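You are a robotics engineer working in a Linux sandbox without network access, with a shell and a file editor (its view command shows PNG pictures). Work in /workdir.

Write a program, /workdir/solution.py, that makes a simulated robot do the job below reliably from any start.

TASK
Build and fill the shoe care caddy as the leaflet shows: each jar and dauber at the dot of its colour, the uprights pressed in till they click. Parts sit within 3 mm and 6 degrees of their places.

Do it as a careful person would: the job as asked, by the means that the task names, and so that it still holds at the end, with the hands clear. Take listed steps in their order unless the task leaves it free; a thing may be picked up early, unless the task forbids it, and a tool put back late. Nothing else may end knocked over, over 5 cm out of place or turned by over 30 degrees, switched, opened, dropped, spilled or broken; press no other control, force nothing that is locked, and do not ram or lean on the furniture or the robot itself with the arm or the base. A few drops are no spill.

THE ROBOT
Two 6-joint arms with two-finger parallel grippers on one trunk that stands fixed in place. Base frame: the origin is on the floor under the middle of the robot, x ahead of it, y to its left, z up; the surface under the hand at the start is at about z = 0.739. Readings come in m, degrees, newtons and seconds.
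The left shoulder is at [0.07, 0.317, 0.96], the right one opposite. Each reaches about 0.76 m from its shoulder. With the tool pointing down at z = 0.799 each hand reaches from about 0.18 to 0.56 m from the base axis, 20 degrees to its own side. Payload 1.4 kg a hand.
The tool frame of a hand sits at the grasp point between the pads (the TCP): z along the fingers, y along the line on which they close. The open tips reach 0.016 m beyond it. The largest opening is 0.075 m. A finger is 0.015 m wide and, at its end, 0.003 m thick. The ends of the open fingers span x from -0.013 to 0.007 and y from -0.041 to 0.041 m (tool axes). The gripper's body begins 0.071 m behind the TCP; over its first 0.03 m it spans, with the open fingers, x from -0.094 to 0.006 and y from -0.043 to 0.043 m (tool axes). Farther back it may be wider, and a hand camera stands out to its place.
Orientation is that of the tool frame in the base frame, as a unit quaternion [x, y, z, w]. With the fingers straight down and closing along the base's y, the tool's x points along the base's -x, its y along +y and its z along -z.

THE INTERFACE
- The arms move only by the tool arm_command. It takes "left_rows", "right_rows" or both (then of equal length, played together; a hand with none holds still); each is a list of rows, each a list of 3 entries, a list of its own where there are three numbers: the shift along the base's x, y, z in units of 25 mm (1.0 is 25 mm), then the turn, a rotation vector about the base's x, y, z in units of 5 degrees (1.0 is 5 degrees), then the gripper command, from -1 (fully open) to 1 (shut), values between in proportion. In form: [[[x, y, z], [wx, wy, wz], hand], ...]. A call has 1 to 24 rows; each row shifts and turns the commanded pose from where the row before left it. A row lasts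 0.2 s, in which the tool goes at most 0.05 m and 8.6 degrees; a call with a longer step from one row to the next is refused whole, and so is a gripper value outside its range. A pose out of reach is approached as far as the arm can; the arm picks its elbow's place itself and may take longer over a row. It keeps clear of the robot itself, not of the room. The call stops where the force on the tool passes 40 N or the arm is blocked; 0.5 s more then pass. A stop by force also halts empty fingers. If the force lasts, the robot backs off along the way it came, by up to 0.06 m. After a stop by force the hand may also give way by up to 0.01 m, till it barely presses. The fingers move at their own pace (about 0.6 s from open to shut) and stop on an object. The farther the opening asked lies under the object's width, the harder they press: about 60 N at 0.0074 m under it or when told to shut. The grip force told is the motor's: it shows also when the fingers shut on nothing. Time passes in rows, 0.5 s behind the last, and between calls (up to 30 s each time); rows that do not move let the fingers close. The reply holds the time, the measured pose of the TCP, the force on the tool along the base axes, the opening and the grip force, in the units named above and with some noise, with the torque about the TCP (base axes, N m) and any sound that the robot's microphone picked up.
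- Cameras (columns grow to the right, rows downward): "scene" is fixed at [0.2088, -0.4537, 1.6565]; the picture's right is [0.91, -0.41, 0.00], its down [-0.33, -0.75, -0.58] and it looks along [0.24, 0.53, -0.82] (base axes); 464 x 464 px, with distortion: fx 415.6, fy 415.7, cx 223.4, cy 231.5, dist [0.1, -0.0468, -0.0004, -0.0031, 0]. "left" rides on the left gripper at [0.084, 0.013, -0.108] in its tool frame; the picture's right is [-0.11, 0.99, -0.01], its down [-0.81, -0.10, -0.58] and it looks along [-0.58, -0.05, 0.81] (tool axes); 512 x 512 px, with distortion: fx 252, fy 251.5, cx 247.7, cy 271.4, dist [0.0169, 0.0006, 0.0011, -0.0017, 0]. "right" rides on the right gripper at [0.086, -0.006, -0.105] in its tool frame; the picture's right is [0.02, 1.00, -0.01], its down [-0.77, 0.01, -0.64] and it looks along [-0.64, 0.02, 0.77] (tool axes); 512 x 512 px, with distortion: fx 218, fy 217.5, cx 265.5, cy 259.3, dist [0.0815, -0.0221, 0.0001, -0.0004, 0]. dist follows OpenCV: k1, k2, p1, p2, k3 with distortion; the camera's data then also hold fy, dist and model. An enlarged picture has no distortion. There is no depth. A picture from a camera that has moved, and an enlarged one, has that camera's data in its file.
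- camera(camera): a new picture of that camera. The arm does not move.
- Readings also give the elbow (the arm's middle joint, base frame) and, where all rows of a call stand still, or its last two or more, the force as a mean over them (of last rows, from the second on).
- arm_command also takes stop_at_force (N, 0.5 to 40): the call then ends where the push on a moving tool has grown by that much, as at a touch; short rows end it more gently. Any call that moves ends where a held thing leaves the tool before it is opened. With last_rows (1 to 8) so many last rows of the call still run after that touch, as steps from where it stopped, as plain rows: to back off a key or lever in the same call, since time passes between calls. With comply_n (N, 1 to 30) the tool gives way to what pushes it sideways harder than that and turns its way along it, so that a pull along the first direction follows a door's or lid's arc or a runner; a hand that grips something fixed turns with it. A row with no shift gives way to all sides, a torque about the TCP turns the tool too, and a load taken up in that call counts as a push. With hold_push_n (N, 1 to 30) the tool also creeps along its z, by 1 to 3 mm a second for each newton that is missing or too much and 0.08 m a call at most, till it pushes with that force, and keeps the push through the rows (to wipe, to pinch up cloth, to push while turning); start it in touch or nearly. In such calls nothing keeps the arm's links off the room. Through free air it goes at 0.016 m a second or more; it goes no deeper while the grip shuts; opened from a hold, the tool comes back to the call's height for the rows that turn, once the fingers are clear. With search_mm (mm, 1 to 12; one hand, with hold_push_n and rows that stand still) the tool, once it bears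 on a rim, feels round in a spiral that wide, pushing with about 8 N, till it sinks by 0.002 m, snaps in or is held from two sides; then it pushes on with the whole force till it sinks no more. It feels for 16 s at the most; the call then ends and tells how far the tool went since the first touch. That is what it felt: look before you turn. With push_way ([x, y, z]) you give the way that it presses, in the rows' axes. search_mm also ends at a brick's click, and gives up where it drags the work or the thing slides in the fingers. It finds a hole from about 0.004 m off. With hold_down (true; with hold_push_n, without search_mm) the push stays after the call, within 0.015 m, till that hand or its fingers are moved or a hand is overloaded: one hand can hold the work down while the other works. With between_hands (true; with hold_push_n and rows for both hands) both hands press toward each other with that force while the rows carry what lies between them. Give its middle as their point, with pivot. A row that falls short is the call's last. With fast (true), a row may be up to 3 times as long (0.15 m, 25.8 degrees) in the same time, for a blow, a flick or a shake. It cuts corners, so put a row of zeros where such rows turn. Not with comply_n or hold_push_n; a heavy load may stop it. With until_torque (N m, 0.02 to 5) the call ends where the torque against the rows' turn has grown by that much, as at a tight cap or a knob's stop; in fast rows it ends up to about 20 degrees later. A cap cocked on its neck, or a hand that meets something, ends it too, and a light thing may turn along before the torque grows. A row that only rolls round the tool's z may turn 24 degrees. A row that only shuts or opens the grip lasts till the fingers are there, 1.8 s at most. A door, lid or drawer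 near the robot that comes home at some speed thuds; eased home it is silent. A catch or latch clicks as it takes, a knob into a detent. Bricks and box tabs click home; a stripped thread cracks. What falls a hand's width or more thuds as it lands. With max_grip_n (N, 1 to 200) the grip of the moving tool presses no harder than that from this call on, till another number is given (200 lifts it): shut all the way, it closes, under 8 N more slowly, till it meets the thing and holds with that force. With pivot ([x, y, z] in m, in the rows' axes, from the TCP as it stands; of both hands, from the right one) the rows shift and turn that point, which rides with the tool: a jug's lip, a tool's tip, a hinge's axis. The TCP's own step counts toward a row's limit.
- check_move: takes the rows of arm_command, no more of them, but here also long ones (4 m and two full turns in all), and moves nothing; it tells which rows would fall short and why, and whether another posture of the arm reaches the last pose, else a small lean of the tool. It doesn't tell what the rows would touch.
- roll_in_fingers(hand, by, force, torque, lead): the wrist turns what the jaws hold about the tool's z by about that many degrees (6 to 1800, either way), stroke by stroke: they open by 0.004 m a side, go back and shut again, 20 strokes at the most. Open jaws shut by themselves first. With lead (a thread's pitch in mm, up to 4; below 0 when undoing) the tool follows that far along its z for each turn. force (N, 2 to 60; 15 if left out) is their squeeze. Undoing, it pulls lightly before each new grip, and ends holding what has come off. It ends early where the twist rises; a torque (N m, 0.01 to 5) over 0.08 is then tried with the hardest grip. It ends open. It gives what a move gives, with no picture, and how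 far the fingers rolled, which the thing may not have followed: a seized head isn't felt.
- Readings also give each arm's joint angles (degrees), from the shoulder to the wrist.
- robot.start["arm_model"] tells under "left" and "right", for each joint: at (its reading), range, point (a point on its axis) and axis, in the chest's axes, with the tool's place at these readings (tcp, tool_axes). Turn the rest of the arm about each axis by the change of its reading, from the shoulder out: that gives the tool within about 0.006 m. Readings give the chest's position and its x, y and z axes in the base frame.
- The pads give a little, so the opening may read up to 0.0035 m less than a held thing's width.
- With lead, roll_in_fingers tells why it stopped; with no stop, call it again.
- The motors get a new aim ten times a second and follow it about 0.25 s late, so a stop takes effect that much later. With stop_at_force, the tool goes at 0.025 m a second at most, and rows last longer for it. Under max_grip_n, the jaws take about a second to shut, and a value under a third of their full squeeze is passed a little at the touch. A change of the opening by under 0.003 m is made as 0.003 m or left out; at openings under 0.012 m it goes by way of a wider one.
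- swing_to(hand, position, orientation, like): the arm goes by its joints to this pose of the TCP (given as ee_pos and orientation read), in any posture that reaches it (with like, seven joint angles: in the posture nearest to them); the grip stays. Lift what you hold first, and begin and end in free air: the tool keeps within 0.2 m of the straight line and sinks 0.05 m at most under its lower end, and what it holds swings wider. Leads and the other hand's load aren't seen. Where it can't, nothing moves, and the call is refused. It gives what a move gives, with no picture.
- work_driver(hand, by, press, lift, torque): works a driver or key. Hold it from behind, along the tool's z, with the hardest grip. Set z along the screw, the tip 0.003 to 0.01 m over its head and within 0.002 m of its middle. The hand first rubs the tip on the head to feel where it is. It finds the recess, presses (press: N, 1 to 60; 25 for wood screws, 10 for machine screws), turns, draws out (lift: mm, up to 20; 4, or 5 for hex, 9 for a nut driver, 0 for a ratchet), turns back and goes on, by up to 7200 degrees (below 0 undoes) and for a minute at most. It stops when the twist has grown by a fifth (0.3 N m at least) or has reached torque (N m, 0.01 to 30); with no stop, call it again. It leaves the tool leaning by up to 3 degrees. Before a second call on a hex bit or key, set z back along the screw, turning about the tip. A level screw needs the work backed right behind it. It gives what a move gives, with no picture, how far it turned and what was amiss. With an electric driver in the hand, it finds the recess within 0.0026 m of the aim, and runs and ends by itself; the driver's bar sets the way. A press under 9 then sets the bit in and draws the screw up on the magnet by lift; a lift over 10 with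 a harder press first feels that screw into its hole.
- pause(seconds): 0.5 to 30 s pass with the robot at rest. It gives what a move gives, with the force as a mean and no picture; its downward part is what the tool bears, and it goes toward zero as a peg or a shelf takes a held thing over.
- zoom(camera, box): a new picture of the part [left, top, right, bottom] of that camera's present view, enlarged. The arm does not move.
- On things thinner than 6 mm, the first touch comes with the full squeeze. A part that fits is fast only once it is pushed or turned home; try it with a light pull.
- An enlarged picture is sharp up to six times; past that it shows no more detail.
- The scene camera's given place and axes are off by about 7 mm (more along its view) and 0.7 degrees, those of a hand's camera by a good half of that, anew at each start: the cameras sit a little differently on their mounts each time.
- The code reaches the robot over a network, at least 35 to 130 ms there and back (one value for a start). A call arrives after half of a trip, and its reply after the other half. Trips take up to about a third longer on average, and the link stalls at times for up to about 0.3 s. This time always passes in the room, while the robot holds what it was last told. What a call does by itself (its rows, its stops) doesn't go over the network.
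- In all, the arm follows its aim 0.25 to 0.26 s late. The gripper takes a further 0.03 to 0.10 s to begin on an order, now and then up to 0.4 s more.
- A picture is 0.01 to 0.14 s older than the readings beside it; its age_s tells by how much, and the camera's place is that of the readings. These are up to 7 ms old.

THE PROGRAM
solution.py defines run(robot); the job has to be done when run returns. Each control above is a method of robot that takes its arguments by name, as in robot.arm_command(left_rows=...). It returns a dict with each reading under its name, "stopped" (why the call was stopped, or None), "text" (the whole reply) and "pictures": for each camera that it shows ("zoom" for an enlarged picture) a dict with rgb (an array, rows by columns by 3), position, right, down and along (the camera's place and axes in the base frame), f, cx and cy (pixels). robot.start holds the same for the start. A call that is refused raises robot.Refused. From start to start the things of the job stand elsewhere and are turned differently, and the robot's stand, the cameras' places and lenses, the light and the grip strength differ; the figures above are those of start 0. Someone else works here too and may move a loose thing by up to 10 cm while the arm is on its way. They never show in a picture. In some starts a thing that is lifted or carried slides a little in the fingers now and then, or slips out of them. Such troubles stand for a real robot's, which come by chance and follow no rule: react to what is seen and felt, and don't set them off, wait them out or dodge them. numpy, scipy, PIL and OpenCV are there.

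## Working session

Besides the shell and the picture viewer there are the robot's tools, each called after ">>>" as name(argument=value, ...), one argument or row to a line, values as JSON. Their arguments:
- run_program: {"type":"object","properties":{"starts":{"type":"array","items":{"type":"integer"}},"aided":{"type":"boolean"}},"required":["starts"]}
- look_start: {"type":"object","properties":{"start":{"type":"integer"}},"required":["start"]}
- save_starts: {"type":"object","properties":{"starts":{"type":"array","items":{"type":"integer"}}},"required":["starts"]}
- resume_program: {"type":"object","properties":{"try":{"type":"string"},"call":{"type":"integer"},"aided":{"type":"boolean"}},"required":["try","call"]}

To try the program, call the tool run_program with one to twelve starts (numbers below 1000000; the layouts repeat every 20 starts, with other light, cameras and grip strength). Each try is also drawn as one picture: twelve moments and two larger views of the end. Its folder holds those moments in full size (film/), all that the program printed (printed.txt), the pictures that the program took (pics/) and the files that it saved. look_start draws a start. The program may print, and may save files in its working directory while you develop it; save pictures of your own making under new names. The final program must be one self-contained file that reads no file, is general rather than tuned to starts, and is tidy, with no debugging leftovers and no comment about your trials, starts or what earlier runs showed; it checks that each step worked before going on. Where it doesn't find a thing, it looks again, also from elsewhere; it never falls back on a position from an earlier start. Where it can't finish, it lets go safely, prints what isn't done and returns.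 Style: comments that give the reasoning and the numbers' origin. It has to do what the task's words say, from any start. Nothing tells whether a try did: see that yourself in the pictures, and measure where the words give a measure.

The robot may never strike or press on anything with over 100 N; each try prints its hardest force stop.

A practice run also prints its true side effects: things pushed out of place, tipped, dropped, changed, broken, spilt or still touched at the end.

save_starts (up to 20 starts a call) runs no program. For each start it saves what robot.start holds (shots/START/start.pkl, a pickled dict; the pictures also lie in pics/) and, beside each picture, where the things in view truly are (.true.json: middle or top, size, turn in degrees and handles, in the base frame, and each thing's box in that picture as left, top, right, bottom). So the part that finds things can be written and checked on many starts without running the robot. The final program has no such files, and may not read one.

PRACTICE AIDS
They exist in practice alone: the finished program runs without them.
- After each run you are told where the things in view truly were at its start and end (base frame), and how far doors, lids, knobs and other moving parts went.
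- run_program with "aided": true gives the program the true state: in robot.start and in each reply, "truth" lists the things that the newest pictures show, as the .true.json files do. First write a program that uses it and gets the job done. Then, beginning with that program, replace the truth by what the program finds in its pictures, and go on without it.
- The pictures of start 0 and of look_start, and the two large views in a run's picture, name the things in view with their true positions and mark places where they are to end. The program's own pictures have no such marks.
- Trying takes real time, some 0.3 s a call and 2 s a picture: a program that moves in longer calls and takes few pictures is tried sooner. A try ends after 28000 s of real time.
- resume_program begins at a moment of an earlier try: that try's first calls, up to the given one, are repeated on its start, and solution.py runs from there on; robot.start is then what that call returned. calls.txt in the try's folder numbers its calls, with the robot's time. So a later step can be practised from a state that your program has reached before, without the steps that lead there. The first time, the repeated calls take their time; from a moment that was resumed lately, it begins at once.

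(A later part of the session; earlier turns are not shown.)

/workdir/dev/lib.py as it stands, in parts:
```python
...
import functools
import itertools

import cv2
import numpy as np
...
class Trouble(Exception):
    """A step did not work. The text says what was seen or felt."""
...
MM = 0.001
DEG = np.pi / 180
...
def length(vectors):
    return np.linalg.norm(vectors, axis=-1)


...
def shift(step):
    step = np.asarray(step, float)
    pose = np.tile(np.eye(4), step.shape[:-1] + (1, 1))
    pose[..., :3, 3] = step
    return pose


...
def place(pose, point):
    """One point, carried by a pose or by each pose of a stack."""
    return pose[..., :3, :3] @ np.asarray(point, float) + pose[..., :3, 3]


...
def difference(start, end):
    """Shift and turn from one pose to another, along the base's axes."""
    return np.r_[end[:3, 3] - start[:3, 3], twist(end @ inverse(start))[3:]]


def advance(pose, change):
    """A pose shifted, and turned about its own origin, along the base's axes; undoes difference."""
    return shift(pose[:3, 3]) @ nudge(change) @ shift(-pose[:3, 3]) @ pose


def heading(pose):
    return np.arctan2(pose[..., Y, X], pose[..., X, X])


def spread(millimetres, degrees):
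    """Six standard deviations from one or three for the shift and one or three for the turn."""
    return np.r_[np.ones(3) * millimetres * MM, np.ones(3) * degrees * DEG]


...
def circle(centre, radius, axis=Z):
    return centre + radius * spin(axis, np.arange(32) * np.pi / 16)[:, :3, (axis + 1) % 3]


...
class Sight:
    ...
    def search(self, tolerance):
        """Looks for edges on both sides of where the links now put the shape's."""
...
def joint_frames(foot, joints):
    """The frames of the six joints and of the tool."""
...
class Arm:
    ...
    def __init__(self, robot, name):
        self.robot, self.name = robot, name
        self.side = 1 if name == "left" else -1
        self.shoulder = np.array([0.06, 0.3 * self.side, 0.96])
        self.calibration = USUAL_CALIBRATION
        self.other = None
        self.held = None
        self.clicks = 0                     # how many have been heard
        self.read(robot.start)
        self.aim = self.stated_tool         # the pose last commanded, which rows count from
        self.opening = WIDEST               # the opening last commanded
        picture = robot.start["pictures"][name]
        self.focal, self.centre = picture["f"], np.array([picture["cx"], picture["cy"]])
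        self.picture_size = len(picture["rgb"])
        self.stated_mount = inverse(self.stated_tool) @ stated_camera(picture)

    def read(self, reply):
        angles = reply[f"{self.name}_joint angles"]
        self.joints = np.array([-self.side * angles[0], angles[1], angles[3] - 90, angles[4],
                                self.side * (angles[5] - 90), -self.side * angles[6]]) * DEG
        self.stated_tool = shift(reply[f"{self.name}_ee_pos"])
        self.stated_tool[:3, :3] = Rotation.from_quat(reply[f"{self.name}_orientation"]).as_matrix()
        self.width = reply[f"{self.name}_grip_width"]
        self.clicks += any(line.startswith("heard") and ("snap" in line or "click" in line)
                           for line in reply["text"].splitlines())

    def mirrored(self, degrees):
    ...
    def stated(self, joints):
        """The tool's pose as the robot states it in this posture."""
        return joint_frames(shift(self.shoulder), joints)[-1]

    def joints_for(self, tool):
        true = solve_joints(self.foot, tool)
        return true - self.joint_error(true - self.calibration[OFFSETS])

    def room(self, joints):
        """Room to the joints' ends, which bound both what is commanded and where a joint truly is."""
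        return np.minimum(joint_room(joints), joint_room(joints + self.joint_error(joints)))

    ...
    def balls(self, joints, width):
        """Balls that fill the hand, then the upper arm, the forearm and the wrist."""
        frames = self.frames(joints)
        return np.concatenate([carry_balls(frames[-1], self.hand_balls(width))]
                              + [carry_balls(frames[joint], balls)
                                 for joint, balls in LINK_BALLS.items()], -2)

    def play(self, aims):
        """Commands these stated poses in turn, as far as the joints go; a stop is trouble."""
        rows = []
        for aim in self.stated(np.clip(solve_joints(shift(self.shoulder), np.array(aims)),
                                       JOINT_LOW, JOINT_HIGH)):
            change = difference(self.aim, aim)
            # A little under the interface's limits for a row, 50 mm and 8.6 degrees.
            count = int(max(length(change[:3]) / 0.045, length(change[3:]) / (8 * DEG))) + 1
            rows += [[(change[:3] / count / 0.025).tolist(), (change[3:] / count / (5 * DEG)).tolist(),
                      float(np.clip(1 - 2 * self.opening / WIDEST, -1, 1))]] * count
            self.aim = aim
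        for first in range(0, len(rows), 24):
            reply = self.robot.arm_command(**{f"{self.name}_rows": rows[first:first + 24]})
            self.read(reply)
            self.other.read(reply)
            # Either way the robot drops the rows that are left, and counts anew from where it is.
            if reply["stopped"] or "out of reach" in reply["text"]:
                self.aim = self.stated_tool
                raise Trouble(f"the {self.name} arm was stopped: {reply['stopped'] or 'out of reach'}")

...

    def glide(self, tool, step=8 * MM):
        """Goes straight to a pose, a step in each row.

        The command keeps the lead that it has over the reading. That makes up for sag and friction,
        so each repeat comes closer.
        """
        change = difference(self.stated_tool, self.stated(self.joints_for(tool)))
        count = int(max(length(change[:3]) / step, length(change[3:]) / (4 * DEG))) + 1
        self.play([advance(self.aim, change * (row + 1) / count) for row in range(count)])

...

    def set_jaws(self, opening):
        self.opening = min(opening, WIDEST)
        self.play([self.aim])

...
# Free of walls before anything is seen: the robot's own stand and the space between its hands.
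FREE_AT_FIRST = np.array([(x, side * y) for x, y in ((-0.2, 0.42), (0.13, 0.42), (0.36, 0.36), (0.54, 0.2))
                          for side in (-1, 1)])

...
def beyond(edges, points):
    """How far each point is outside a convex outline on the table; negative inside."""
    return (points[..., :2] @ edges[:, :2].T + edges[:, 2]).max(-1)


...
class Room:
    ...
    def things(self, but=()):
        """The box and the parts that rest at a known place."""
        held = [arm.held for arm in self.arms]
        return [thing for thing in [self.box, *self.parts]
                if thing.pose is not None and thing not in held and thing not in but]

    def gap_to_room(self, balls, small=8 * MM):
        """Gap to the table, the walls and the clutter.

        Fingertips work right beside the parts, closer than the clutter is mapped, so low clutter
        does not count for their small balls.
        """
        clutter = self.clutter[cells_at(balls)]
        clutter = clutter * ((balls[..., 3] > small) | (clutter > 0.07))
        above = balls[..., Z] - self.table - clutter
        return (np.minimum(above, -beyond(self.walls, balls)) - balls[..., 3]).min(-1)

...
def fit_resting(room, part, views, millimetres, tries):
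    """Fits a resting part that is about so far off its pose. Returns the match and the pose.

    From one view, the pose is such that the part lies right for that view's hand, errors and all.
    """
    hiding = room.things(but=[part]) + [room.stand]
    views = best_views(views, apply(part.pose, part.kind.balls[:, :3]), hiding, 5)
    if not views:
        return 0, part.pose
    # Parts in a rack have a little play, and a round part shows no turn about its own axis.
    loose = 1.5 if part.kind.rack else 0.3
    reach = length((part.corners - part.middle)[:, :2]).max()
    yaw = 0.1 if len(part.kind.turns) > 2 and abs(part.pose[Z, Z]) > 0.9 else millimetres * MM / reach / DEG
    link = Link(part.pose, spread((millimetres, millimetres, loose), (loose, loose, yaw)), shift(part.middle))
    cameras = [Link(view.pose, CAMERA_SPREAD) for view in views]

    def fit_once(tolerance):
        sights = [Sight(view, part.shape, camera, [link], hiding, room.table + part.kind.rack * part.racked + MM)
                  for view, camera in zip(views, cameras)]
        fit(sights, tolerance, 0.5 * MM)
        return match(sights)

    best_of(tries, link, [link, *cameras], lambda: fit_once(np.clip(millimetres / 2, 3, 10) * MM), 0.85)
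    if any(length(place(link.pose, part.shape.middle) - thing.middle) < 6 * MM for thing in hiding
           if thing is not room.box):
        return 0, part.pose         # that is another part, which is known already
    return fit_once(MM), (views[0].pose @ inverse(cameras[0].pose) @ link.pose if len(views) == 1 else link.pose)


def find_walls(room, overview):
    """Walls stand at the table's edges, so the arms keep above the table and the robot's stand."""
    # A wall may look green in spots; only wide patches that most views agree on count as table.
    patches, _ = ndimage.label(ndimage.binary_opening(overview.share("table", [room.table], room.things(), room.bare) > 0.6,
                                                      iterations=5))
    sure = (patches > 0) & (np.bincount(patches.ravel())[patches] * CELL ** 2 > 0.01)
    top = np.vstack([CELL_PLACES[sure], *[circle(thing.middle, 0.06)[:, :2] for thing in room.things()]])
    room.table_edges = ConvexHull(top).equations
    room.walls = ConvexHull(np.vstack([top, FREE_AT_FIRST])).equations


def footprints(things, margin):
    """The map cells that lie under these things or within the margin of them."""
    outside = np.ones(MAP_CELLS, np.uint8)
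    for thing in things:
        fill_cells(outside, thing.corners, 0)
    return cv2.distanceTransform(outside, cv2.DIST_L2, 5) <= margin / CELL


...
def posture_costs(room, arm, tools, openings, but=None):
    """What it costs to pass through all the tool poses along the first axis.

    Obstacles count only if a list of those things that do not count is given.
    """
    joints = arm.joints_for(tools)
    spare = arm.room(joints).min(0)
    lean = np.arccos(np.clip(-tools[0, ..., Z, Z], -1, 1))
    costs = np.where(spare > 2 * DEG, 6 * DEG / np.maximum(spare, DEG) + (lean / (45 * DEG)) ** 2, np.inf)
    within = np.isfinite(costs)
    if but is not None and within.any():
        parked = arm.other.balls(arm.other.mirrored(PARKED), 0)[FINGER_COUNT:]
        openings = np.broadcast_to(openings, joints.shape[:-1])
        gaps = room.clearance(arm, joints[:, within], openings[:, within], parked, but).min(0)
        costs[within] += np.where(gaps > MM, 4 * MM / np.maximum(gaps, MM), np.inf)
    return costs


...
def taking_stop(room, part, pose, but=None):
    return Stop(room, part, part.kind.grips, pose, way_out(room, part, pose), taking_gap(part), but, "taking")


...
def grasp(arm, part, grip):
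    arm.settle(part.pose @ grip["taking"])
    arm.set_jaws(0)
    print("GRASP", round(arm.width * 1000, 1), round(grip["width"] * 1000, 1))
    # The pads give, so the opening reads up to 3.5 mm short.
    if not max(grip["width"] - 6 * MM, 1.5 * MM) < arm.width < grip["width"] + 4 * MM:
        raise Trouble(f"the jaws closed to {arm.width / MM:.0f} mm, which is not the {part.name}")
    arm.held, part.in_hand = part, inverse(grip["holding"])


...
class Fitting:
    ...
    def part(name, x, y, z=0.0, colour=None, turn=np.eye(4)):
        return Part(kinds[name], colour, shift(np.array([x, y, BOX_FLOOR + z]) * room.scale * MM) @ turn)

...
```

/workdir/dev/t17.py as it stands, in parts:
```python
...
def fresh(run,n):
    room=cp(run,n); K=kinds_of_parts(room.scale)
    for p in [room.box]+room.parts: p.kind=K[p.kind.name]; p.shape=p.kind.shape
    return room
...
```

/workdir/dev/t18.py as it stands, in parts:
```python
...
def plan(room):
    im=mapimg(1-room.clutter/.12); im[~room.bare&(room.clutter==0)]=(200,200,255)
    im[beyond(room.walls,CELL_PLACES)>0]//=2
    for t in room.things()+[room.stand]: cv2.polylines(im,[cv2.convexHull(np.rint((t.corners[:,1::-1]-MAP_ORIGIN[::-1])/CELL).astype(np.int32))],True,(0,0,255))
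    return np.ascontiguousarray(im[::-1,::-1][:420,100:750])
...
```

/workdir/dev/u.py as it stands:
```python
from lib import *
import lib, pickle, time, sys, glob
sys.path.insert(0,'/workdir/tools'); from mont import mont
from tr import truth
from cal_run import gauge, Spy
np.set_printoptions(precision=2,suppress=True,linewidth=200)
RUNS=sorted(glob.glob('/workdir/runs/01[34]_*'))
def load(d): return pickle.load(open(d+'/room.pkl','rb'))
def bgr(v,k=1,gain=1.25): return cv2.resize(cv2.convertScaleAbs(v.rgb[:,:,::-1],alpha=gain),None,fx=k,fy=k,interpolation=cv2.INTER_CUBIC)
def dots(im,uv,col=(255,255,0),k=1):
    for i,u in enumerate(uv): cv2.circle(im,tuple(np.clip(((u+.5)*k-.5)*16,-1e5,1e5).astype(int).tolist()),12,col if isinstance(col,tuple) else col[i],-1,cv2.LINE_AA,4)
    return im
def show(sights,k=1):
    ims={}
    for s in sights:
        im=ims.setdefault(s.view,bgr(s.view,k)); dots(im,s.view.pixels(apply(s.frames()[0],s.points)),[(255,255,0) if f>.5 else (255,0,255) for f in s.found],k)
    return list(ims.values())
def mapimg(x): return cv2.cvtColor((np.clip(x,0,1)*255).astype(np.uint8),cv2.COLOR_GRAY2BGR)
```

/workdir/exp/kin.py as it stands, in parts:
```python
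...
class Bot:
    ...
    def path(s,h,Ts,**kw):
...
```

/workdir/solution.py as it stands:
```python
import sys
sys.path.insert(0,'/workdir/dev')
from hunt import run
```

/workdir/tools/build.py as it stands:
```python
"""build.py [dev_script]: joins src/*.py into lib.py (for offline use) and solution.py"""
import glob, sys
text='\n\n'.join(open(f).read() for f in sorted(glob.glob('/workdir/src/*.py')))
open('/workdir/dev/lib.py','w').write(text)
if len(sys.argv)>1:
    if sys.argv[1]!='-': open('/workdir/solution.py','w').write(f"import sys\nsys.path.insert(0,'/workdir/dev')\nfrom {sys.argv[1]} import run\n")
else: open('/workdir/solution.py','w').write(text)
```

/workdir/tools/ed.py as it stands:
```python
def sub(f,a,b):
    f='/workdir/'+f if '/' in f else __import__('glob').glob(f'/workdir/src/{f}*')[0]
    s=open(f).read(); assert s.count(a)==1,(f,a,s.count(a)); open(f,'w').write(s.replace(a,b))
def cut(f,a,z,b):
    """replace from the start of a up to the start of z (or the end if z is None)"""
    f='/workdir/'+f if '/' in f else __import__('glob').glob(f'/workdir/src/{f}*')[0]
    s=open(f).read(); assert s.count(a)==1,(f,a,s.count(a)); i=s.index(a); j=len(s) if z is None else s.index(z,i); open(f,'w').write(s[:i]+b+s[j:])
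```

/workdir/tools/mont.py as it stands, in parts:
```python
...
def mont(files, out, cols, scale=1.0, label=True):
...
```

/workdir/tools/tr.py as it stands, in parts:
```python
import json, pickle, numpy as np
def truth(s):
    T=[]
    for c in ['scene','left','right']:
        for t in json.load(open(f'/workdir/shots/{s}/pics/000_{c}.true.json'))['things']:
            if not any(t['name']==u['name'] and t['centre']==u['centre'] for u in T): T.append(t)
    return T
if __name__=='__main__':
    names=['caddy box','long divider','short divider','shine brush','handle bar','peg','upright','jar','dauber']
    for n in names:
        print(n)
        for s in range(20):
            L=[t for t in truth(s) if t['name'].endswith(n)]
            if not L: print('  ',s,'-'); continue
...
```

```bash
cd /workdir && cat src/55_calibrate.py | sed -n 1,221p
```

```text
# ------------------------------------------------------------------------------------------------
# Calibration. The readings are off by degrees, so each hand first looks at the box from many
# postures. That gives the arms' errors, the kit's scale, the table's height and the box's place.
# ------------------------------------------------------------------------------------------------
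def tint(rgb):
    """Red and blue against green, as logarithms: shade changes them little."""
    logs = np.log(np.asarray(rgb, np.float32) + 4)
    return logs[..., ::2] - logs[..., 1:2]


def lookouts(room, arm, count=3000):
    """Random postures that keep the hand above everything, with the camera's pose in each."""
    joints = arm.mirrored(RANDOM.uniform((-80, -25, -55, 45, -40, -110),
                                              (75, 45, 25, 84, 40, 110), (count, 6)))
    balls = arm.balls(joints, arm.width)
    joints = joints[(balls[..., Z] - balls[..., 3]).min(1) > room.table + TALLEST + 0.02]
    joints = joints[room.clearance(arm, joints, arm.width) > 20 * MM]
    return joints, arm.frames(joints)[-1] @ arm.mount


def in_clear_view(arm, cameras, points):
    """Which points each camera pose has in the part of its view that the gripper leaves free."""
    local = apply(inverse(cameras), points)
    across, down = np.moveaxis(local[..., :2] / np.maximum(local[..., 2:], MM), -1, 0)
    edge = 0.43 * arm.picture_size / arm.focal
    return (np.abs(across) < edge) & (down > -edge) & (down < np.minimum(np.abs(across) - 0.2, 0.1))


def go_and_view(room, arm, points, but=(), eyes=(), other=None):
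    """Takes a hand to a close and free view of the points, from another side than the given eyes.

    other is a stack of the other arm's balls in the postures that it is about to take; the first
    one is to be seen past.
    """
    target = points.mean(0)
    nearest = 0.19 + length(points - target).max() / 2
    bearing, zenith, roll, up, aside = RANDOM.uniform(
        (0, 20, 0, 15, -25), (360, 65, 360, 38, 25), (30000, 5)).T * DEG
    distance = RANDOM.uniform(nearest, 0.55, len(bearing))
    cameras = (shift(target) @ spin(Z, bearing) @ spin(Y, np.pi - zenith) @ shift(-distance[:, None] * UP)
               @ spin(Z, roll) @ spin(Y, aside) @ spin(X, -up))
    joints = arm.joints_for(cameras @ inverse(arm.mount))
    rays = unit(cameras[:, :3, 3] - target)
    # Near, slanting, at an angle to the other eyes, and with the wrist not far from straight.
    worth = np.sin(zenith) ** 0.5 / distance / (1 + length(joints[:, 4:] * (0.6, 0.3)) ** 2)
    for eye in eyes:
        worth *= length(np.cross(rays, unit(eye - target)))
    if other is None:
        other = arm.other.balls(arm.other.joints, arm.other.width)[None]
    index = np.flatnonzero(arm.room(joints) > 6 * DEG)
    index = index[room.gap_to_room(arm.balls(joints[index], arm.opening)) > 25 * MM][:600]
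    index = index[room.clearance(arm, joints[index], arm.opening, np.vstack(other)) > 22 * MM]
    hiding = room.things(but)
    shown = [np.mean(in_clear_view(arm, camera, points) & in_sight(camera[:3, 3], points, other[0], hiding))
             for camera in cameras[index]]
    room.travel_to_best(arm, joints[index], worth[index] * np.square(shown))


def fit_box(room, view, pose, sigma, tolerance):
    """Fits the camera to the box. Returns the match, the camera in the box's frame, its spread."""
    camera = view.pose
    for _ in range(2):
        link = Link(camera, sigma)
        sights = [Sight(view, room.box.shape, link, [Link(pose, spread(1e-3, 1e-3))])]
        information = fit(sights, tolerance)
        camera, tolerance = link.pose, 2 * MM
    # The outline of half a box is 400 pixels long at the least, which makes over 120 points.
    quality = match(sights) * (len(sights[0].points) > 120)
    return quality, inverse(pose) @ camera, np.linalg.inv(information)[:6, :6]


def box_guesses(room, view):
    """Poses for the box from the patches of wood colour that are about its size, best first."""
    red, blue = np.moveaxis(tint(view.rgb), -1, 0)
    guesses = []
    # The cameras' colour casts differ, so several limits for "yellow enough" are tried.
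    for limit in (0.5, 0.7, 0.9):
        wood = ndimage.binary_opening(ndimage.binary_fill_holes((red - blue > limit) & (red > 0)),
                                      iterations=4)
        for outline in cv2.findContours(wood.astype(np.uint8), cv2.RETR_EXTERNAL,
                                        cv2.CHAIN_APPROX_SIMPLE)[0]:
            points = view.on_level(outline[:, 0], room.table + BOX_HEIGHT / 2 * MM)[:, :2] / MM
            middle, sides, angle = cv2.minAreaRect(points.astype(np.float32))
            misfit = np.abs(np.log((np.sort(sides) + 1) / (BOX_WIDTH + 15, BOX_LENGTH + 15))).sum()
            if misfit < 0.8 and cv2.contourArea(points.astype(np.float32)) > 0.55 * np.prod(sides):
                turn = spin(Z, (angle + 90 * (sides[0] < sides[1])) * DEG)
                guesses.append((misfit, shift((*np.multiply(middle, MM), room.table)) @ turn))
    return [pose for _, pose in sorted(guesses, key=lambda guess: guess[0])]


def spot_box(room, view):
    """The box's pose as this view has it, or None."""
    for guess in box_guesses(room, view)[:3]:
        for attempt in range(8):
            stray = RANDOM.normal(size=6) * spread((12, 12, 0), (0, 0, 5)) * (attempt > 1)
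            start = guess @ spin(Z, np.pi * attempt) @ nudge(stray)
            quality, camera, _ = fit_box(room, view, start, spread(40, 6), 12 * MM)
            if quality > 0.55:
                # The outline fits either way round; the holes and the dots decide.
                about = view.pose @ inverse(camera) @ spin(Z, np.pi)
                rival = fit_box(room, view, about, spread(40, 6), 6 * MM)
                if max(quality, rival[0]) > 0.7:
                    return view.pose @ inverse(camera if quality > rival[0] else rival[1])
    return None


def find_box(room, arm, hint):
    """Looks towards the hint, then at ever wider places round it, till the hand sees the box."""
    joints, cameras = lookouts(room, arm)
    target = hint
    for attempt in range(14):
        around = circle(target, 0.2)
        downward = unit(cameras[:, :3, 3] - target)[:, Z]
        room.travel_to_best(arm, joints, in_clear_view(arm, cameras, around).mean(1) + downward
                            + RANDOM.uniform(0, 0.1, len(joints)))
        view = arm.zoom(arm.centre, arm.picture_size)
        pose = spot_box(room, view)
        if pose is not None:
            return pose
        guesses = box_guesses(room, view)
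        target = (guesses[0][:3, 3] if guesses and attempt % 2 == 0 else
                  hint + RANDOM.uniform(-1, 1, 3) * (0.15, 0.35, 0))
    raise Trouble(f"the {arm.name} hand's camera does not find the box")


def solve_calibration(room, records):
    """Fits the arms' errors and the box to the records. Returns each record's miss in sigmas."""
    count = len(CALIBRATION_SPREAD)

    def misses(values):
        room.box.pose = shift(values[:3]) @ spin(Z, values[3])
        room.scale = values[4]
        for arm, errors in zip(room.arms, values[5:].reshape(2, count)):
            arm.calibration = USUAL_CALIBRATION + errors * CALIBRATION_SPREAD
        rows = []
        for view, in_box, weights in records:
            # A picture cannot tell a large box from a near one, so the camera's distance scales.
            seen = room.box.pose @ shift((room.scale - 1) * in_box[:3, 3]) @ in_box
            expected = view.arm.true_camera(view.postures[0][1], view.stated_pose)
            rows.append(weights @ twist(inverse(seen) @ expected))
        return np.concatenate([*rows, values[5:], [(room.scale - 1) / 0.05, (values[Z] - 0.739) / 0.01]])

    start = np.r_[room.box.pose[:3, 3], heading(room.box.pose), room.scale,
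                  np.ravel([(arm.calibration - USUAL_CALIBRATION) / CALIBRATION_SPREAD for arm in room.arms])]
    left_over = misses(least_squares(misses, start, x_scale="jac", max_nfev=8).x)
    return length(left_over[:6 * len(records)].reshape(-1, 6))


def calibrate(room, views_per_arm=10):
    """Calibrates both arms on the box. Returns the wide views that were taken on the way."""
    records, views = [], []
    room.box = Thing("box", box_shape(1.0))
    for arm in room.arms:
        arm.calibration = USUAL_CALIBRATION
    for arm in room.arms:
        hint = np.array([0.42, 0, room.table]) if room.box.pose is None else room.box.pose[:3, 3]
        seen = find_box(room, arm, hint)
        if room.box.pose is None:
            room.box.pose = shift((*seen[:2, 3], room.table)) @ spin(Z, heading(seen))
        visited, wanted = [], len(records) + views_per_arm
        while len(records) < wanted:
            if len(visited) > 2 * views_per_arm:
                raise Trouble("the box is not where it was first seen")
            visited.append(arm.joints)
            view = arm.look_at(apply(seen, room.box.shape.corners), 0.02)
            quality, in_box, doubt = fit_box(room, view, seen, spread(30, 5), 10 * MM)
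            if quality < 0.65 and (seen := spot_box(room, view)) is not None:
                quality, in_box, doubt = fit_box(room, view, seen, spread(30, 5), 2 * MM)
            if quality > 0.65:
                # Play in the gears, which no calibration takes up, adds to the picture's doubt.
                doubt = doubt + np.diag(spread(0.5, 0.12) ** 2)
                records.append((view, in_box, np.linalg.cholesky(np.linalg.inv(doubt)).T))
                if solve_calibration(room, records).max() > 10:
                    raise Trouble("the views of the box do not agree")
            views += arm.look_round()

            # Next comes the posture least like those so far, of those that show most of the box.
            joints, cameras = lookouts(room, arm)
            shown = in_clear_view(arm, cameras, room.box.corners).mean(1)
            unlike = length((joints[:, None] - visited) * (1, 1, 1, 1.5, 1.5, 0.6)).min(1)
            near = length(cameras[:, :3, 3] - room.box.middle) < 0.6
            if len(records) < wanted:
                room.travel_to_best(arm, joints, unlike * np.minimum(shown, 0.9) ** 4 * (0.2 + near))
            # The model has the nominal size, so it shows as the true box does from nearer or farther.
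            eye = (arm.tool @ arm.mount)[:3, 3]
            seen = shift((eye - room.box.pose[:3, 3]) * (1 - 1 / room.scale)) @ room.box.pose
        room.park(arm)
    room.table = room.box.pose[Z, 3]
    room.box.shape = box_shape(room.scale)
    for view in views:
        view.relocate()
    return views


def survey(room, views, count):
    """Adds wide views of the table round the box, each of what has been seen least so far."""
    spots = grid(np.arange(0.05, 0.86, 0.04), np.arange(-0.8, 0.81, 0.04), [room.table + 0.02])
    reach = np.minimum(*[length((spots - arm.shoulder)[:, :2]) for arm in room.arms])
    spots = spots[(length(spots - room.box.middle) < 0.7) & (reach < 0.8)
                  & (beyond(room.table_edges, spots) < 0.12) & (room.stand.distance(spots) > 0.04)]

    def detail(arm, cameras):
        rays = cameras[:, None, :3, 3] - spots
        return in_clear_view(arm, cameras, spots) * unit(rays)[..., Z] * (0.4 / length(rays)) ** 2

    def unhidden(cameras):
        return np.array([in_sight(eye, spots, np.zeros((0, 4)), room.things()) for eye in cameras[:, :3, 3]])

    seen, counted = np.zeros(len(spots)), 0
    for arm in room.free_arms():
        room.park(arm.other)
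        for _ in range(count):
            for view in views[counted::2]:
                seen += (detail(view.arm, view.pose[None]) * unhidden(view.pose[None]))[0]
            counted = len(views)
            joints, cameras = lookouts(room, arm)
            best = np.argsort(np.sqrt(detail(arm, cameras)) @ np.exp(-seen))[-60:]
            gains = np.sqrt(detail(arm, cameras[best]) * unhidden(cameras[best])) @ np.exp(-seen)
            room.travel_to_best(arm, joints[best], gains)
            views += arm.look_round()
    return views
```

```bash
cd /workdir && cat dev/drv.py && cat tools/L && cat tools/ed.py && cat dev/syn.py
```

```text
"""development driver: logging, checkpoints, overlays, score from the truth"""
import lib, pickle, time, traceback, os, re, sys, gzip
from lib import *
sys.path.insert(0,'/workdir/tools'); from mont import mont
np.set_printoptions(precision=2,suppress=True,linewidth=200)
CFG=eval(open('/workdir/dev/cfg.txt').read())
class Spy:
    def __init__(s,robot,n=0): s.robot=robot; s.start=robot.start; s.Refused=robot.Refused; s.n=n; s.last=None
    def call(s,n,k):
        r=getattr(s.robot,n)(**k); s.n+=1; s.last=r
        if r.get('truth'): TRUTH.append((s.n,r['truth']))
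        extra=[l for l in r['text'].split('\n') if 'hear' in l or 'sound' in l]
        if r.get('stopped') or extra: print('!!',s.n,r.get('stopped') or '',*extra)
        return r
    def __getattr__(s,n):
        if n.startswith('__'): raise AttributeError(n)
        return lambda **k: s.call(n,k)
    def __getstate__(s): return dict(n=s.n)
def overlay(sights,name):
    from u import show
    mont(show(sights),name,2)
def wrap(owner,name,after):
    f=getattr(owner,name)
    def g(*a,**k):
        try: return f(*a,**k)
        finally: after(*a)
    setattr(owner,name,g)
def hook():
    def looked(f,*a):
        if not hasattr(f,'seat'): return
        t=twist(inverse(f.seat)@f.part.pose)/spread(1,1)
        print('  %d'%SPY[0].n,'off %.1f %.1f %.1f rot %.1f %.1f %.1f'%tuple(t),'push %.0f %.0f %.0f'%tuple(f.push()*1000),'m',*['%d'%(100*s.found.mean()) if len(s.found) else '-' for s in LAST[::-1]])
    wrap(lib.Fitting,'look',looked)
    wrap(lib.Watch,'add',lambda w,*a: overlay(LAST,'w%04d.jpg'%SPY[0].n))
    def fitted(s,*a): LAST[:]=s
    wrap(lib,'fit',fitted)
    wrap(lib,'fit_resting',lambda room,part,views,*a: len(views)<4 and overlay(LAST,'r%04d.jpg'%SPY[0].n))
    wrap(lib.Arm,'play',lambda a,aims: MOVES.append((SPY[0].n,a.name,len(aims),solve_joints(shift(a.shoulder),a.aim),solve_joints(shift(a.shoulder),a.stated_tool),a.joints,SPY[0].last.get(a.name+'_wrist_force'),a.held and a.held.name,a.width)))
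LAST=[];MOVES=[];TRUTH=[];SPY=[]
def save(room,tag):
    n=SPY[0].n; print('CHECKPOINT',n,tag,'cpu %.0f'%time.process_time()); pickle.dump(room,gzip.open('cp%d.pkl'%n,'wb',1))
def resume():
    room=pickle.load(gzip.open('/workdir/runs/%s/cp%d.pkl'%CFG['resume'],'rb')); K=kinds_of_parts(room.scale)
    for a in room.arms: a.robot=SPY[0]; a.clicks=0
    for p in [room.box]+room.parts:
        p.kind=K[p.kind.name]; p.shape=p.kind.shape
    return room
def run(robot):
    hook(); out=sys.stdout; sys.stdout=open('log.txt','w',buffering=1); SPY[:]=[Spy(robot,CFG['resume'][1] if CFG.get('resume') else 0)]
    try:
        step=lib.advance_part
        lib.advance_part=lambda room,part: (save(room,part.name),step(room,part))
        if CFG.get('resume'): room=resume(); lib.Room.__init__=lambda s,r: vars(s).update(vars(room)); lib.get_ready=lib.place_box=lambda room: None
        lib.run(SPY[0])
    except Exception: print('CRASH',repr(sys.exception()),[(f.name,f.lineno) for f in traceback.extract_tb(sys.exception().__traceback__) if f.name!='g'])
    for c in ('scene','left','right'): SPY[0].camera(camera=c)
    sys.stdout=out; pickle.dump(MOVES,open('moves.pkl','wb')); pickle.dump(TRUTH,open('truth.pkl','wb'))
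#!/usr/bin/env python3
"""L run : outline of the logs of runs with this prefix;  L run a b : all lines of calls a..b"""
import sys,glob,re,os
for d in sorted(glob.glob('/workdir/runs/'+sys.argv[1]+'*')):
    L=open(d+'/log.txt').read().splitlines(); n=0; out=[]
    if len(sys.argv)>2:
        for l in L:
            m=re.match(r'(?:  |CHECKPOINT |!! )(\d+)',l); n=int(m[1]) if m else n
            if int(sys.argv[2])<=n<=int(sys.argv[3]): print(re.sub(' +',' ',l))
        continue
    for l in L:
        w=l.split(); l=re.sub(' +',' ',l)
        if l.startswith(' ') or w[0] in('GRASP',) or l.endswith('heard: snap'): continue
        if w[0]=='CLOSE':
            e=float(re.search(r' ([\d.]+) \[',l)[1]); out.append('.' if e>.78 else '(%s%d)'%(''.join(x[:2] for x in l[6:].split(' 0')[0].split()),e*100))
        elif w[0]=='CHECKPOINT': out.append('|%s%s'%(w[1],w[-3][:2]))
        elif w[0]=='PLAN': out.append(w[2][0].upper()+w[1]+('' if w[3]=='False' else 'via'))
        elif w[0]=='LAST':
            if float(w[2])<.8: out.append('(%s)'%l)
        elif w[0]=='SEATED':
            v=[float(x) for x in re.search(r'\[(.*)\]',l)[1].split()]
            if float(w[1])<.7 or max(map(abs,v[:3]))>1.4: out.append('(%s)'%l)
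        else: out.append('{%s}'%l.replace('Trouble: the ','').replace('stopped in ','')[:260 if 'CRASH' in l else 64])
    text=' '.join(out).replace('. ','.').replace('Trouble: there is no way to bring the','noway')
    if not os.environ.get('ALL'): text=re.sub(r'\|\d+\w\w [LR][0-3]\.\d (?=\|)','',text)
    print(d[14:],text[:int(os.environ.get('N',800))])
    if os.path.exists(d+'/truth.pkl'): sys.stdout.flush(); os.system('python /workdir/tools/score.py %s | cut -d" " -f2-'%d[14:])
def sub(f,a,b):
    f='/workdir/'+f if '/' in f else __import__('glob').glob(f'/workdir/src/{f}*')[0]
    s=open(f).read(); assert s.count(a)==1,(f,a,s.count(a)); open(f,'w').write(s.replace(a,b))
def cut(f,a,z,b):
    """replace from the start of a up to the start of z (or the end if z is None)"""
    f='/workdir/'+f if '/' in f else __import__('glob').glob(f'/workdir/src/{f}*')[0]
    s=open(f).read(); assert s.count(a)==1,(f,a,s.count(a)); i=s.index(a); j=len(s) if z is None else s.index(z,i); open(f,'w').write(s[:i]+b+s[j:])
"""rooms made from the true layouts, without pictures"""
from u import *
class Dummy:
    def __init__(s,n): s.start=pickle.load(open(f'/workdir/shots/{n}/start.pkl','rb'))
def true_pose(part,t):
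    R=spin(Z,t['yaw']*DEG)@(ON_SIDE if part.kind.name=='peg' else np.eye(4))
    return shift(t['centre'])@R@shift(-part.shape.middle)
def assign(room,T,G=np.eye(4)):
    T=list(T)
    for p in room.parts:
        for t in T:
            if t['name'].endswith(p.kind.name) and (p.colour or '') in t['name']: p.pose=G@true_pose(p,t); T.remove(t); break
def synth(n):
    room=Room(Dummy(n)); T=truth(n); b=T[[t['name'] for t in T].index('caddy box')]
    room.scale=b['size'][0]/.2775; room.table=b['foot_top_z'][0]; room.box.pose=shift(b['centre'][:2]+[room.table])@spin(Z,b['yaw']*DEG)
    dc=lib.dot_colours; lib.dot_colours=lambda *a:CREAMS[::-1]; room.parts=list_parts(room,[]); lib.dot_colours=dc; assign(room,T)
    room.walls=ConvexHull(grid((-1,1.2),(-1,1))).equations; room.clutter[:]=0
    for p in room.things():
        if p.kind.rack and p.kind.name!='long divider': room.clutter[footprints([p],.03 if p.kind.name!='peg' else .01)]=p.kind.rack
    room.bare=(room.clutter==0)&(CELL_PLACES[...,0]>.16)
    for a in room.arms: a.joints=a.mirrored(PARKED); a.stated_tool=a.stated(a.joints)
    return room
```

```bash
cd /workdir && cat dev/hunt.py | head -50; cat dev/u.py | head -40; cat tools/score.py
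```

```text
from lib import *
import pickle
def run(robot):
    room=Room(robot); a=room.arms[1]; a.opening=.004; rng=np.random.default_rng(1); out=[]
    for q0 in ((10,20,0,70,0,0),(15,52,-50,25,-15,35),(35,30,-20,60,20,-60)):
        q0=np.array(q0)*DEG; a.sweep([q0]); T0=a.stated(q0)
        for rep in range(5):
          for name,gain,rows in (('A',1,1),('B',1,3),('C',.6,1),('D',1,6),('E',.6,3)):
            T=advance(T0,rng.normal(size=6)*spread(12,1)); ch=difference(a.stated_tool,T); a.play([advance(a.aim,ch*(r+1)/4) for r in range(4)]); rec=[]
            for k in range(7):
                rec.append((difference(a.stated_tool,T),*[solve_joints(shift(a.shoulder),p) for p in (T,a.stated_tool,a.aim)],a.lead))
                if k<6: ch=gain*rec[-1][0]; a.play([advance(a.aim,ch*(r+1)/rows) for r in range(rows)])
            out.append((name,np.array(rec)))
    pickle.dump(out,open('hunt.pkl','wb'))
from lib import *
import lib, pickle, time, sys, glob
sys.path.insert(0,'/workdir/tools'); from mont import mont
from tr import truth
from cal_run import gauge, Spy
np.set_printoptions(precision=2,suppress=True,linewidth=200)
RUNS=sorted(glob.glob('/workdir/runs/01[34]_*'))
def load(d): return pickle.load(open(d+'/room.pkl','rb'))
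def bgr(v,k=1,gain=1.25): return cv2.resize(cv2.convertScaleAbs(v.rgb[:,:,::-1],alpha=gain),None,fx=k,fy=k,interpolation=cv2.INTER_CUBIC)
def dots(im,uv,col=(255,255,0),k=1):
    for i,u in enumerate(uv): cv2.circle(im,tuple(np.clip(((u+.5)*k-.5)*16,-1e5,1e5).astype(int).tolist()),12,col if isinstance(col,tuple) else col[i],-1,cv2.LINE_AA,4)
    return im
def show(sights,k=1):
    ims={}
    for s in sights:
        im=ims.setdefault(s.view,bgr(s.view,k)); dots(im,s.view.pixels(apply(s.frames()[0],s.points)),[(255,255,0) if f>.5 else (255,0,255) for f in s.found],k)
    return list(ims.values())
def mapimg(x): return cv2.cvtColor((np.clip(x,0,1)*255).astype(np.uint8),cv2.COLOR_GRAY2BGR)
"""score.py run...: true end errors in the box frame (aided drv runs)"""
import pickle,sys,glob,numpy as np
def goals():
    G=[('long divider',0,-8,21.7),('brush',0,24.8,30.3),('bar',0,-8,130.5)]
    for s in(-1,1): G+=[('short divider',s*33.7,-37.2,21.7),('upright',s*121,-8,83.1),('peg',s*121,-14.65,144.3)]
    for x in(-67.45,0,67.45): G+=[('jar',x,-41.1,30.5),('dauber',x,67.9,57)]
    return G
def errors(things):
    b=[t for t in things if t['name']=='caddy box'][-1]; s=b['size'][0]/277.5*1000; a=np.radians(b['yaw']); out=[]
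    P=np.array([t['centre'] for t in things])*1000-np.array(b['centre'])*1000+(0,0,18*s)
    P=P@np.array([[np.cos(a),-np.sin(a),0],[np.sin(a),np.cos(a),0],[0,0,1]])
    for n,*g in goals():
        c=[(np.linalg.norm(p-np.multiply(g,s)),*(p-np.multiply(g,s)),t['tilt'],0 if n in('jar','dauber') else (t['yaw']-b['yaw']+90)%180-90) for p,t in zip(P,things) if t['name'].endswith(n)]
        out.append((n,*(min(c) if c else [np.nan]*6)))
    return out
def final(d):
    T=pickle.load(open(d+'/truth.pkl','rb')); return [t for n,L in T[-7:] for t in L]
if __name__=='__main__':
    for d in sorted(x for a in sys.argv[1:] for x in glob.glob('/workdir/runs/'+a+'*')):
        print(d[14:],*['%s%.1f'%(n[:2],e)+('!t%d,y%d'%(t,y) if max(t*(n!='peg'),abs(y))>3 else '') for n,e,_,_,_,t,y in errors(final(d)) if e<30])
```

```bash
cd /workdir && python - <<'E'
import pickle,glob,numpy as np
np.set_printoptions(precision=0,suppress=True,linewidth=200)
for d in sorted(glob.glob('runs/026*')):
    o=pickle.load(open(d+'/hunt.pkl','rb'))
    L=np.array([np.linalg.norm(r[:,4,:3],axis=1)*1000 for n,r in o])
    print(d,L.max(1))
E
grep -h "hardest\|force stop" runs/026*/*.txt | head
```

```text
runs/026_start9 [ 1.  2.  2.  2.  1.  3.  2.  2.  3.  3.  4.  4.  4.  2.  4.  4.  4.  4.  4.  3.  4.  6.  3.  6.  6.  8.  6. 10.  7.  9.  9.  6.  7.  7.  5.  9.  6.  5.  8.  9.  6.  8.  8.  6.  9.  7.  8.  6.  8.
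  9.  6.  8.  6. 34. 35. 34. 49. 32. 34. 34. 35. 32. 36. 34. 31. 36. 32. 37. 35. 34. 35. 34. 37. 35. 34.]
```

```bash
cd /workdir && ls runs/026_start9; sed -n 372,378p runs/026_start9/calls.txt | cut -c1-250; python - <<'E'
import pickle,glob,numpy as np,sys
sys.path.insert(0,'dev')
from lib import *
np.set_printoptions(precision=1,suppress=True,linewidth=200)
o=pickle.load(open('runs/026_start9/hunt.pkl','rb'))
for i in (52,53,54,56):
    n,r=o[i]
    for k in (0,1,6): print(i,n,r[k,0]/spread(1,1),r[k,2]/DEG,r[k,3]/DEG,r[k,4]/spread(1,1), joint_frames(shift((.06,-.3,.96)),r[k,2])[-1][:3,3]*1000)
E
```

```text
calls.txt
film
film.png
hunt.pkl
pics
printed.txt
solution.py
372 444.3 s arm_command
373 445.1 s arm_command
374 445.8 s arm_command
375 447.2 s arm_command
376 449.0 s arm_command
377 450.8 s arm_command
378 452.5 s arm_command
52 C [-0.9 -0.8 -1.1 -0.1 -0.4 -0. ] [ 34.8  26.5 -13.9  56.7  19.5 -60.4] [ 35.2  24.7 -10.3  54.1  19.1 -59.8] [-4.9 -0.9 -3.   0.3 -0.6 -0.4] [423.1 -24.2 965.7]
52 C [ 0.2 -0.3 -0.4 -0.1 -0.2 -0.1] [ 34.8  26.1 -13.1  56.2  19.4 -60.5] [ 35.2  24.3  -9.7  53.6  18.9 -59.8] [-4.3 -0.9 -2.9  0.2 -0.7 -0.5] [422.  -24.7 965. ]
52 C [-0.2  0.2  0.1 -0.   0.1  0.2] [ 34.9  25.8 -12.5  55.6  19.  -60.2] [ 35.2  24.2  -9.4  53.3  18.7 -59.9] [-4.4 -0.7 -3.2  0.2 -0.5 -0.1] [422.4 -25.2 964.5]
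53 D [-0.5  3.3 -2.8 -0.5  0.5 -0.5] [ 38.4  26.7 -15.1  56.4  17.9 -57.1] [ 39.3  26.1 -13.   54.6  17.1 -55.8] [-4.9  2.5 -6.  -0.3  0.  -0.6] [410.3  -1.9 970.8]
53 D [-0.6  3.4 -2.9 -0.5  0.5 -0.5] [ 38.4  26.7 -15.1  56.4  17.9 -57.1] [ 39.7  27.2 -14.1  55.2  16.8 -54.9] [-5.4  5.9 -8.8 -0.8  0.6 -1.1] [410.4  -2.  970.9]
53 D [-0.6  3.4 -2.9 -0.5  0.5 -0.5] [ 38.4  26.7 -15.1  56.4  17.9 -57.1] [ 41.9  32.7 -20.   58.   15.1 -50.4] [ -8.3  22.9 -23.1  -3.3   3.3  -3.5] [410.4  -2.  970.9]
54 E [-0.5 -1.7 -3.2  0.4  0.5  0.5] [ 34.3  27.6 -14.7  57.1  19.4 -61.5] [ 37.6  33.1 -17.9  57.6  17.2 -55.3] [ -8.9  21.2 -26.3  -2.9   3.7  -3. ] [427.7 -26.2 961.2]
54 E [ 0.5 -1.1  1.   0.2 -0.2  0.1] [ 34.1  27.9 -14.1  56.9  20.1 -62. ] [ 37.4  33.  -17.4  57.4  17.7 -55.7] [ -8.2  20.8 -24.   -2.9   3.3  -3.1] [426.7 -26.8 957. ]
54 E [ 0.2  0.5 -0.3 -0.  -0.1 -0.2] [ 33.8  27.5 -13.9  56.9  20.4 -62.4] [ 37.4  32.4 -17.1  57.1  17.6 -55.5] [ -8.2  22.3 -22.   -2.8   3.   -3.6] [427.  -28.4 958.3]
56 B [-3.7  2.2 -6.7 -0.9  0.7  0.3] [ 36.1  32.1 -17.9  53.4  19.6 -59.2] [ 39.9  38.5 -22.6  55.2  16.7 -53. ] [-12.1  23.4 -29.6  -3.7   3.9  -2.8] [439.4   1.7 948.4]
56 B [-1.3  0.7 -5.  -0.6  0.4  0.2] [ 36.5  32.3 -18.   53.7  19.5 -59. ] [ 40.4  39.4 -22.9  55.6  16.5 -52.9] [-13.5  24.1 -34.7  -4.4   4.2  -2.6] [437.    3.2 946.7]
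56 B [-0.  -1.8 -0.8 -0.2  0.1  0.1] [ 36.8  32.8 -18.   53.5  19.3 -58.7] [ 40.5  40.5 -21.9  56.3  14.9 -52.4] [-16.2  13.2 -44.8  -7.    5.1  -3.5] [435.7   5.7 942.5]
```

```bash
cd /workdir && cat > tmp/e1.py <<'E'
import sys; sys.path.insert(0,'/workdir/tools')
from ed import *
# ---- arm
sub('40','''        self.clicks = 0                     # how many have been heard
''','''        self.sounds = collections.Counter() # how often each word was heard
        self.mishaps = []                   # the postures in which it was stopped or missed a part
''')
sub('40','''        self.clicks += any(line.startswith("heard") and ("snap" in line or "click" in line)
                           for line in reply["text"].splitlines())
''','''        for line in reply["text"].splitlines():
            if line.startswith("heard"):
                self.sounds.update(re.findall("[a-z]+", line))

    @property
    def clicks(self):
        return self.sounds["snap"] + self.sounds["click"]

    def mishap(self, text):
        """The trouble to raise. Later plans shun this posture, so that the next try differs."""
        self.mishaps.append(self.joints)
        return Trouble(text)
''')
sub('00','import itertools\n','import itertools\nimport re\n')
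sub('40','''                raise Trouble(f"the {self.name} arm was stopped: {reply['stopped'] or 'out of reach'}")''',
'''                raise self.mishap(f"the {self.name} arm was stopped: {reply['stopped'] or 'out of reach'}")''')
cut('40','    def glide(self','    def set_jaws','''    def glide(self, tool, step=8 * MM, share=1.0, rows=1):
        """Goes straight to a pose, or a share of the way, by at most a step in each row.

        The command keeps the lead that it has over the reading. That makes up for sag and friction,
        so each repeat comes closer.
        """
        change = share * difference(self.stated_tool, self.stated(self.joints_for(tool)))
        rows = max(int(max(length(change[:3]) / step, length(change[3:]) / (4 * DEG))) + 1, rows)
        self.play([advance(self.aim, change * (row + 1) / rows) for row in range(rows)])

    def miss(self, tool):
        """How far the tool is off a pose; a turn counts as it does 50 mm from its axis."""
        return length(difference(self.tool, tool) * (1, 1, 1, 0.05, 0.05, 0.05))

    def correct(self, tool):
        """The joints stick and then slip, so a small correction overshoots unless it is slow and short."""
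        self.glide(tool, share=1.0 if self.miss(tool) > 5 * MM else 0.6, rows=3)

    def settle(self, tool, tolerance=0.8 * MM):
        """Gets to a pose through free air: within the tolerance, or twice that if it keeps hunting."""
        free_lead = self.lead
        for allowed in np.linspace(1, 2, 9) * tolerance:
            if self.miss(tool) < allowed:
                break
            self.correct(tool)
            # Friction alone changes the lead by up to 10 mm when the joints reverse.
            if length((self.lead - free_lead)[:3]) > 20 * MM:
                self.play([advance(self.stated_tool, free_lead)])
                self.aim = self.stated_tool
                raise self.mishap(f"something holds the {self.name} hand back")

''')
# ---- room
sub('50','''FREE_AT_FIRST = np.array([(x, side * y) for x, y in ((-0.2, 0.42), (0.13, 0.42), (0.36, 0.36), (0.54, 0.2))
                          for side in (-1, 1)])''','''FREE_AT_FIRST = np.array([(x, side * y) for side in (-1, 1)
                          for x, y in ((-0.25, 0.44), (0.13, 0.44), (0.37, 0.38), (0.56, 0.22))])''')
sub('50','''        return (np.minimum(above, -beyond(self.walls, balls)) - balls[..., 3]).min(-1)''',
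'''        # The walls are known less well than the things, so a gap to them counts half.
        beside = (-beyond(self.walls, balls) - balls[..., 3] - 5 * MM) / 2
        return np.minimum(above - balls[..., 3], beside).min(-1)''')
sub('60','''*[circle(thing.middle, 0.06)[:, :2] for thing in room.things()]])''','''CELL_PLACES[footprints(room.things(), 15 * MM)]])''')
cut('60','    if any(length(place(link.pose, part.shape.middle) - thing.middle) < 6 * MM','        return 0, part.pose         # that','''    if any(twin.kind is part.kind and length(place(link.pose, part.shape.middle) - twin.middle) < 6 * MM
           for twin in room.things(but=[part])):
''')
sub('65','''    within = np.isfinite(costs)
''','''    for mishap in arm.mishaps:
        costs += 3 * np.exp(-(length(joints - mishap).min(0) / (25 * DEG)) ** 2)
    within = np.isfinite(costs)
''')
sub('70','''        raise Trouble(f"the jaws closed''','''        raise arm.mishap(f"the jaws closed''')
E
python tmp/e1.py && python tools/build.py - && cat dev/t18.py dev/t17.py | head -60
```

```text
from t17 import *
def plan(room):
    im=mapimg(1-room.clutter/.12); im[~room.bare&(room.clutter==0)]=(200,200,255)
    im[beyond(room.walls,CELL_PLACES)>0]//=2
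    for t in room.things()+[room.stand]: cv2.polylines(im,[cv2.convexHull(np.rint((t.corners[:,1::-1]-MAP_ORIGIN[::-1])/CELL).astype(np.int32))],True,(0,0,255))
    return np.ascontiguousarray(im[::-1,::-1][:420,100:750])
if __name__=='__main__':
  ims=[]
  for run,n,i in (('024_start4',1181,12),('024_start7',1282,13)):
    room=fresh(run,n); p=room.parts[i]; g=p.kind.grips; print(p.name,p.middle,p.pose[:3,2])
    for but in (None,[p]):
        print(Stop(room,p,g,p.pose,LIFT,TAKING_GAP,but).costs.min(1),seat_stop(room,p,g,room.box.pose,but).costs.min(1))
    ims.append(plan(room))
  mont(ims,'/workdir/tmp/a.png',2)
from vw import *
def fresh(run,n):
    room=cp(run,n); K=kinds_of_parts(room.scale)
    for p in [room.box]+room.parts: p.kind=K[p.kind.name]; p.shape=p.kind.shape
    return room
if __name__=='__main__':
  for run,n in (('021_start3',665),('021_start3',706),('021_start2',640)):
    room=fresh(run,n); p=room.parts[3]; c,leg=plan_carry(room,p); print(c,leg.arm.name,p.box is not None,leg.end is not None)
```

```bash
cd /workdir && ls runs/025_start12/*.pkl runs/025_start9/*.pkl | tr '\n' ' '; cat > dev/t23.py <<'E'
from t18 import *
import re
ims=[]
for run,k in (('025_start12',2),('025_start9',4)):
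    n=sorted(int(re.search(r'cp(\d+)',f)[1]) for f in glob.glob(f'/workdir/runs/{run}/cp*.pkl'))[k]
    room=fresh(run,n)
    for a in room.arms: a.mishaps=[]
    ims.append(plan(room))
    for p in room.parts:
        if not p.done and p.pose is not None and p.kind.name in ('short divider','jar'):
            print(p.name,p.middle*1000,round(heading(p.pose)/DEG),[taking_stop(room,p,p.pose,but).costs.min(1) for but in (None,[p])], [round(length((p.middle-a.shoulder)[:2]),3) for a in room.arms])
mont(ims,'/workdir/tmp/a.png',2)
E
cd dev && python t23.py
```

```text
runs/025_start12/cp197.pkl runs/025_start12/cp266.pkl runs/025_start12/cp330.pkl runs/025_start12/cp367.pkl runs/025_start12/cp405.pkl runs/025_start12/cp452.pkl runs/025_start12/cp498.pkl runs/025_start12/cp548.pkl runs/025_start12/cp599.pkl runs/025_start12/cp657.pkl runs/025_start12/moves.pkl runs/025_start12/truth.pkl runs/025_start9/cp251.pkl runs/025_start9/cp308.pkl runs/025_start9/cp386.pkl runs/025_start9/cp458.pkl runs/025_start9/cp519.pkl runs/025_start9/cp581.pkl runs/025_start9/cp634.pkl runs/025_start9/cp702.pkl runs/025_start9/cp826.pkl runs/025_start9/cp887.pkl runs/025_start9/moves.pkl runs/025_start9/truth.pkl short divider [ 180.11 -401.65  755.78] 143 [array([ inf, 0.35]), array([inf, inf])] [np.float64(0.712), np.float64(0.157)]
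black jar [520.81 204.11 759.3 ] 0 [array([0.26, 1.58]), array([inf, inf])] [np.float64(0.471), np.float64(0.683)]
brown jar [ 714.81 -170.07  759.29] 0 [array([ inf, 1.31]), array([ inf, 1.75])] [np.float64(0.806), np.float64(0.668)]
red jar [740.91  66.98 759.33] 0 [array([inf, inf]), array([inf, inf])] [np.float64(0.72), np.float64(0.774)]
black jar [719.91 195.1  759.28] 0 [array([1.41,  inf]), array([1.88,  inf])] [np.float64(0.668), np.float64(0.825)]
brown jar [532.67 352.26 759.35] 0 [array([0.24,  inf]), array([1.66,  inf])] [np.float64(0.476), np.float64(0.806)]
red jar [356.7  306.81 759.47] 0 [array([0.13, 1.57]), array([0.26, 1.74])] [np.float64(0.297), np.float64(0.675)]
```

View /workdir/tmp/a.png

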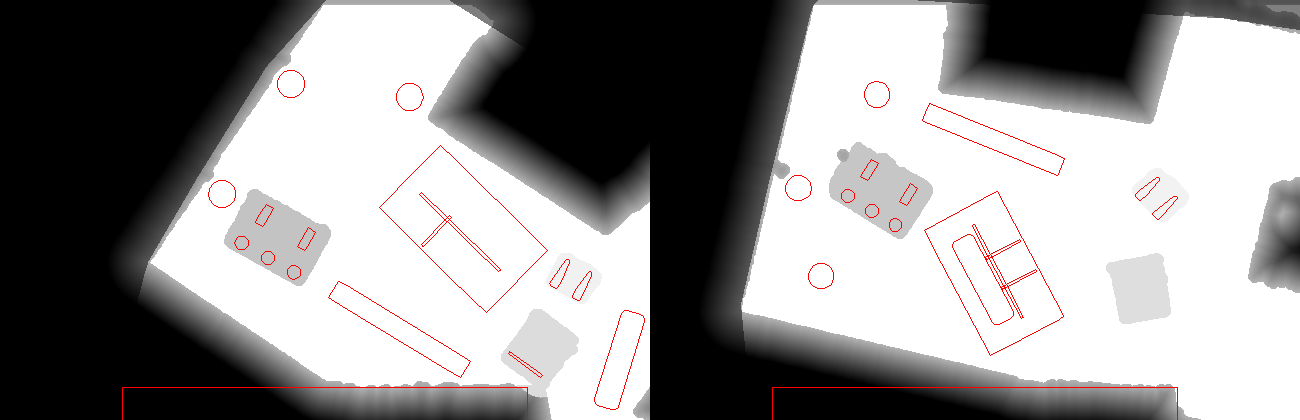

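```bash
cd /workdir && ls shots/12/pics runs/025_start12/film | head -30; python - <<'E'
import cv2,numpy as np,glob
a=cv2.imread('/workdir/shots/12/pics/000_scene.png'); f=sorted(glob.glob('/workdir/runs/025_start12/film/*'))
ims=[cv2.resize(a,(700,700),interpolation=cv2.INTER_CUBIC)]
for k in (2,):
    b=cv2.imread(f[k]); print(b.shape); ims.append(cv2.resize(b,(int(700*b.shape[1]/b.shape[0]),700)))
cv2.imwrite('/workdir/tmp/a.png',np.hstack(ims))
E
```

```text
runs/025_start12/film:
00_0s.png
01_43s.png
02_83s.png
03_132s.png
04_192s.png
05_282s.png
06_397s.png
07_563s.png
08_784s.png
09_918s.png
10_1082s.png
11_1173s.png

shots/12/pics:
000_left.json
000_left.png
000_left.true.json
000_right.json
000_right.png
000_right.true.json
000_scene.json
000_scene.png
000_scene.true.json
(400, 640, 3)
```

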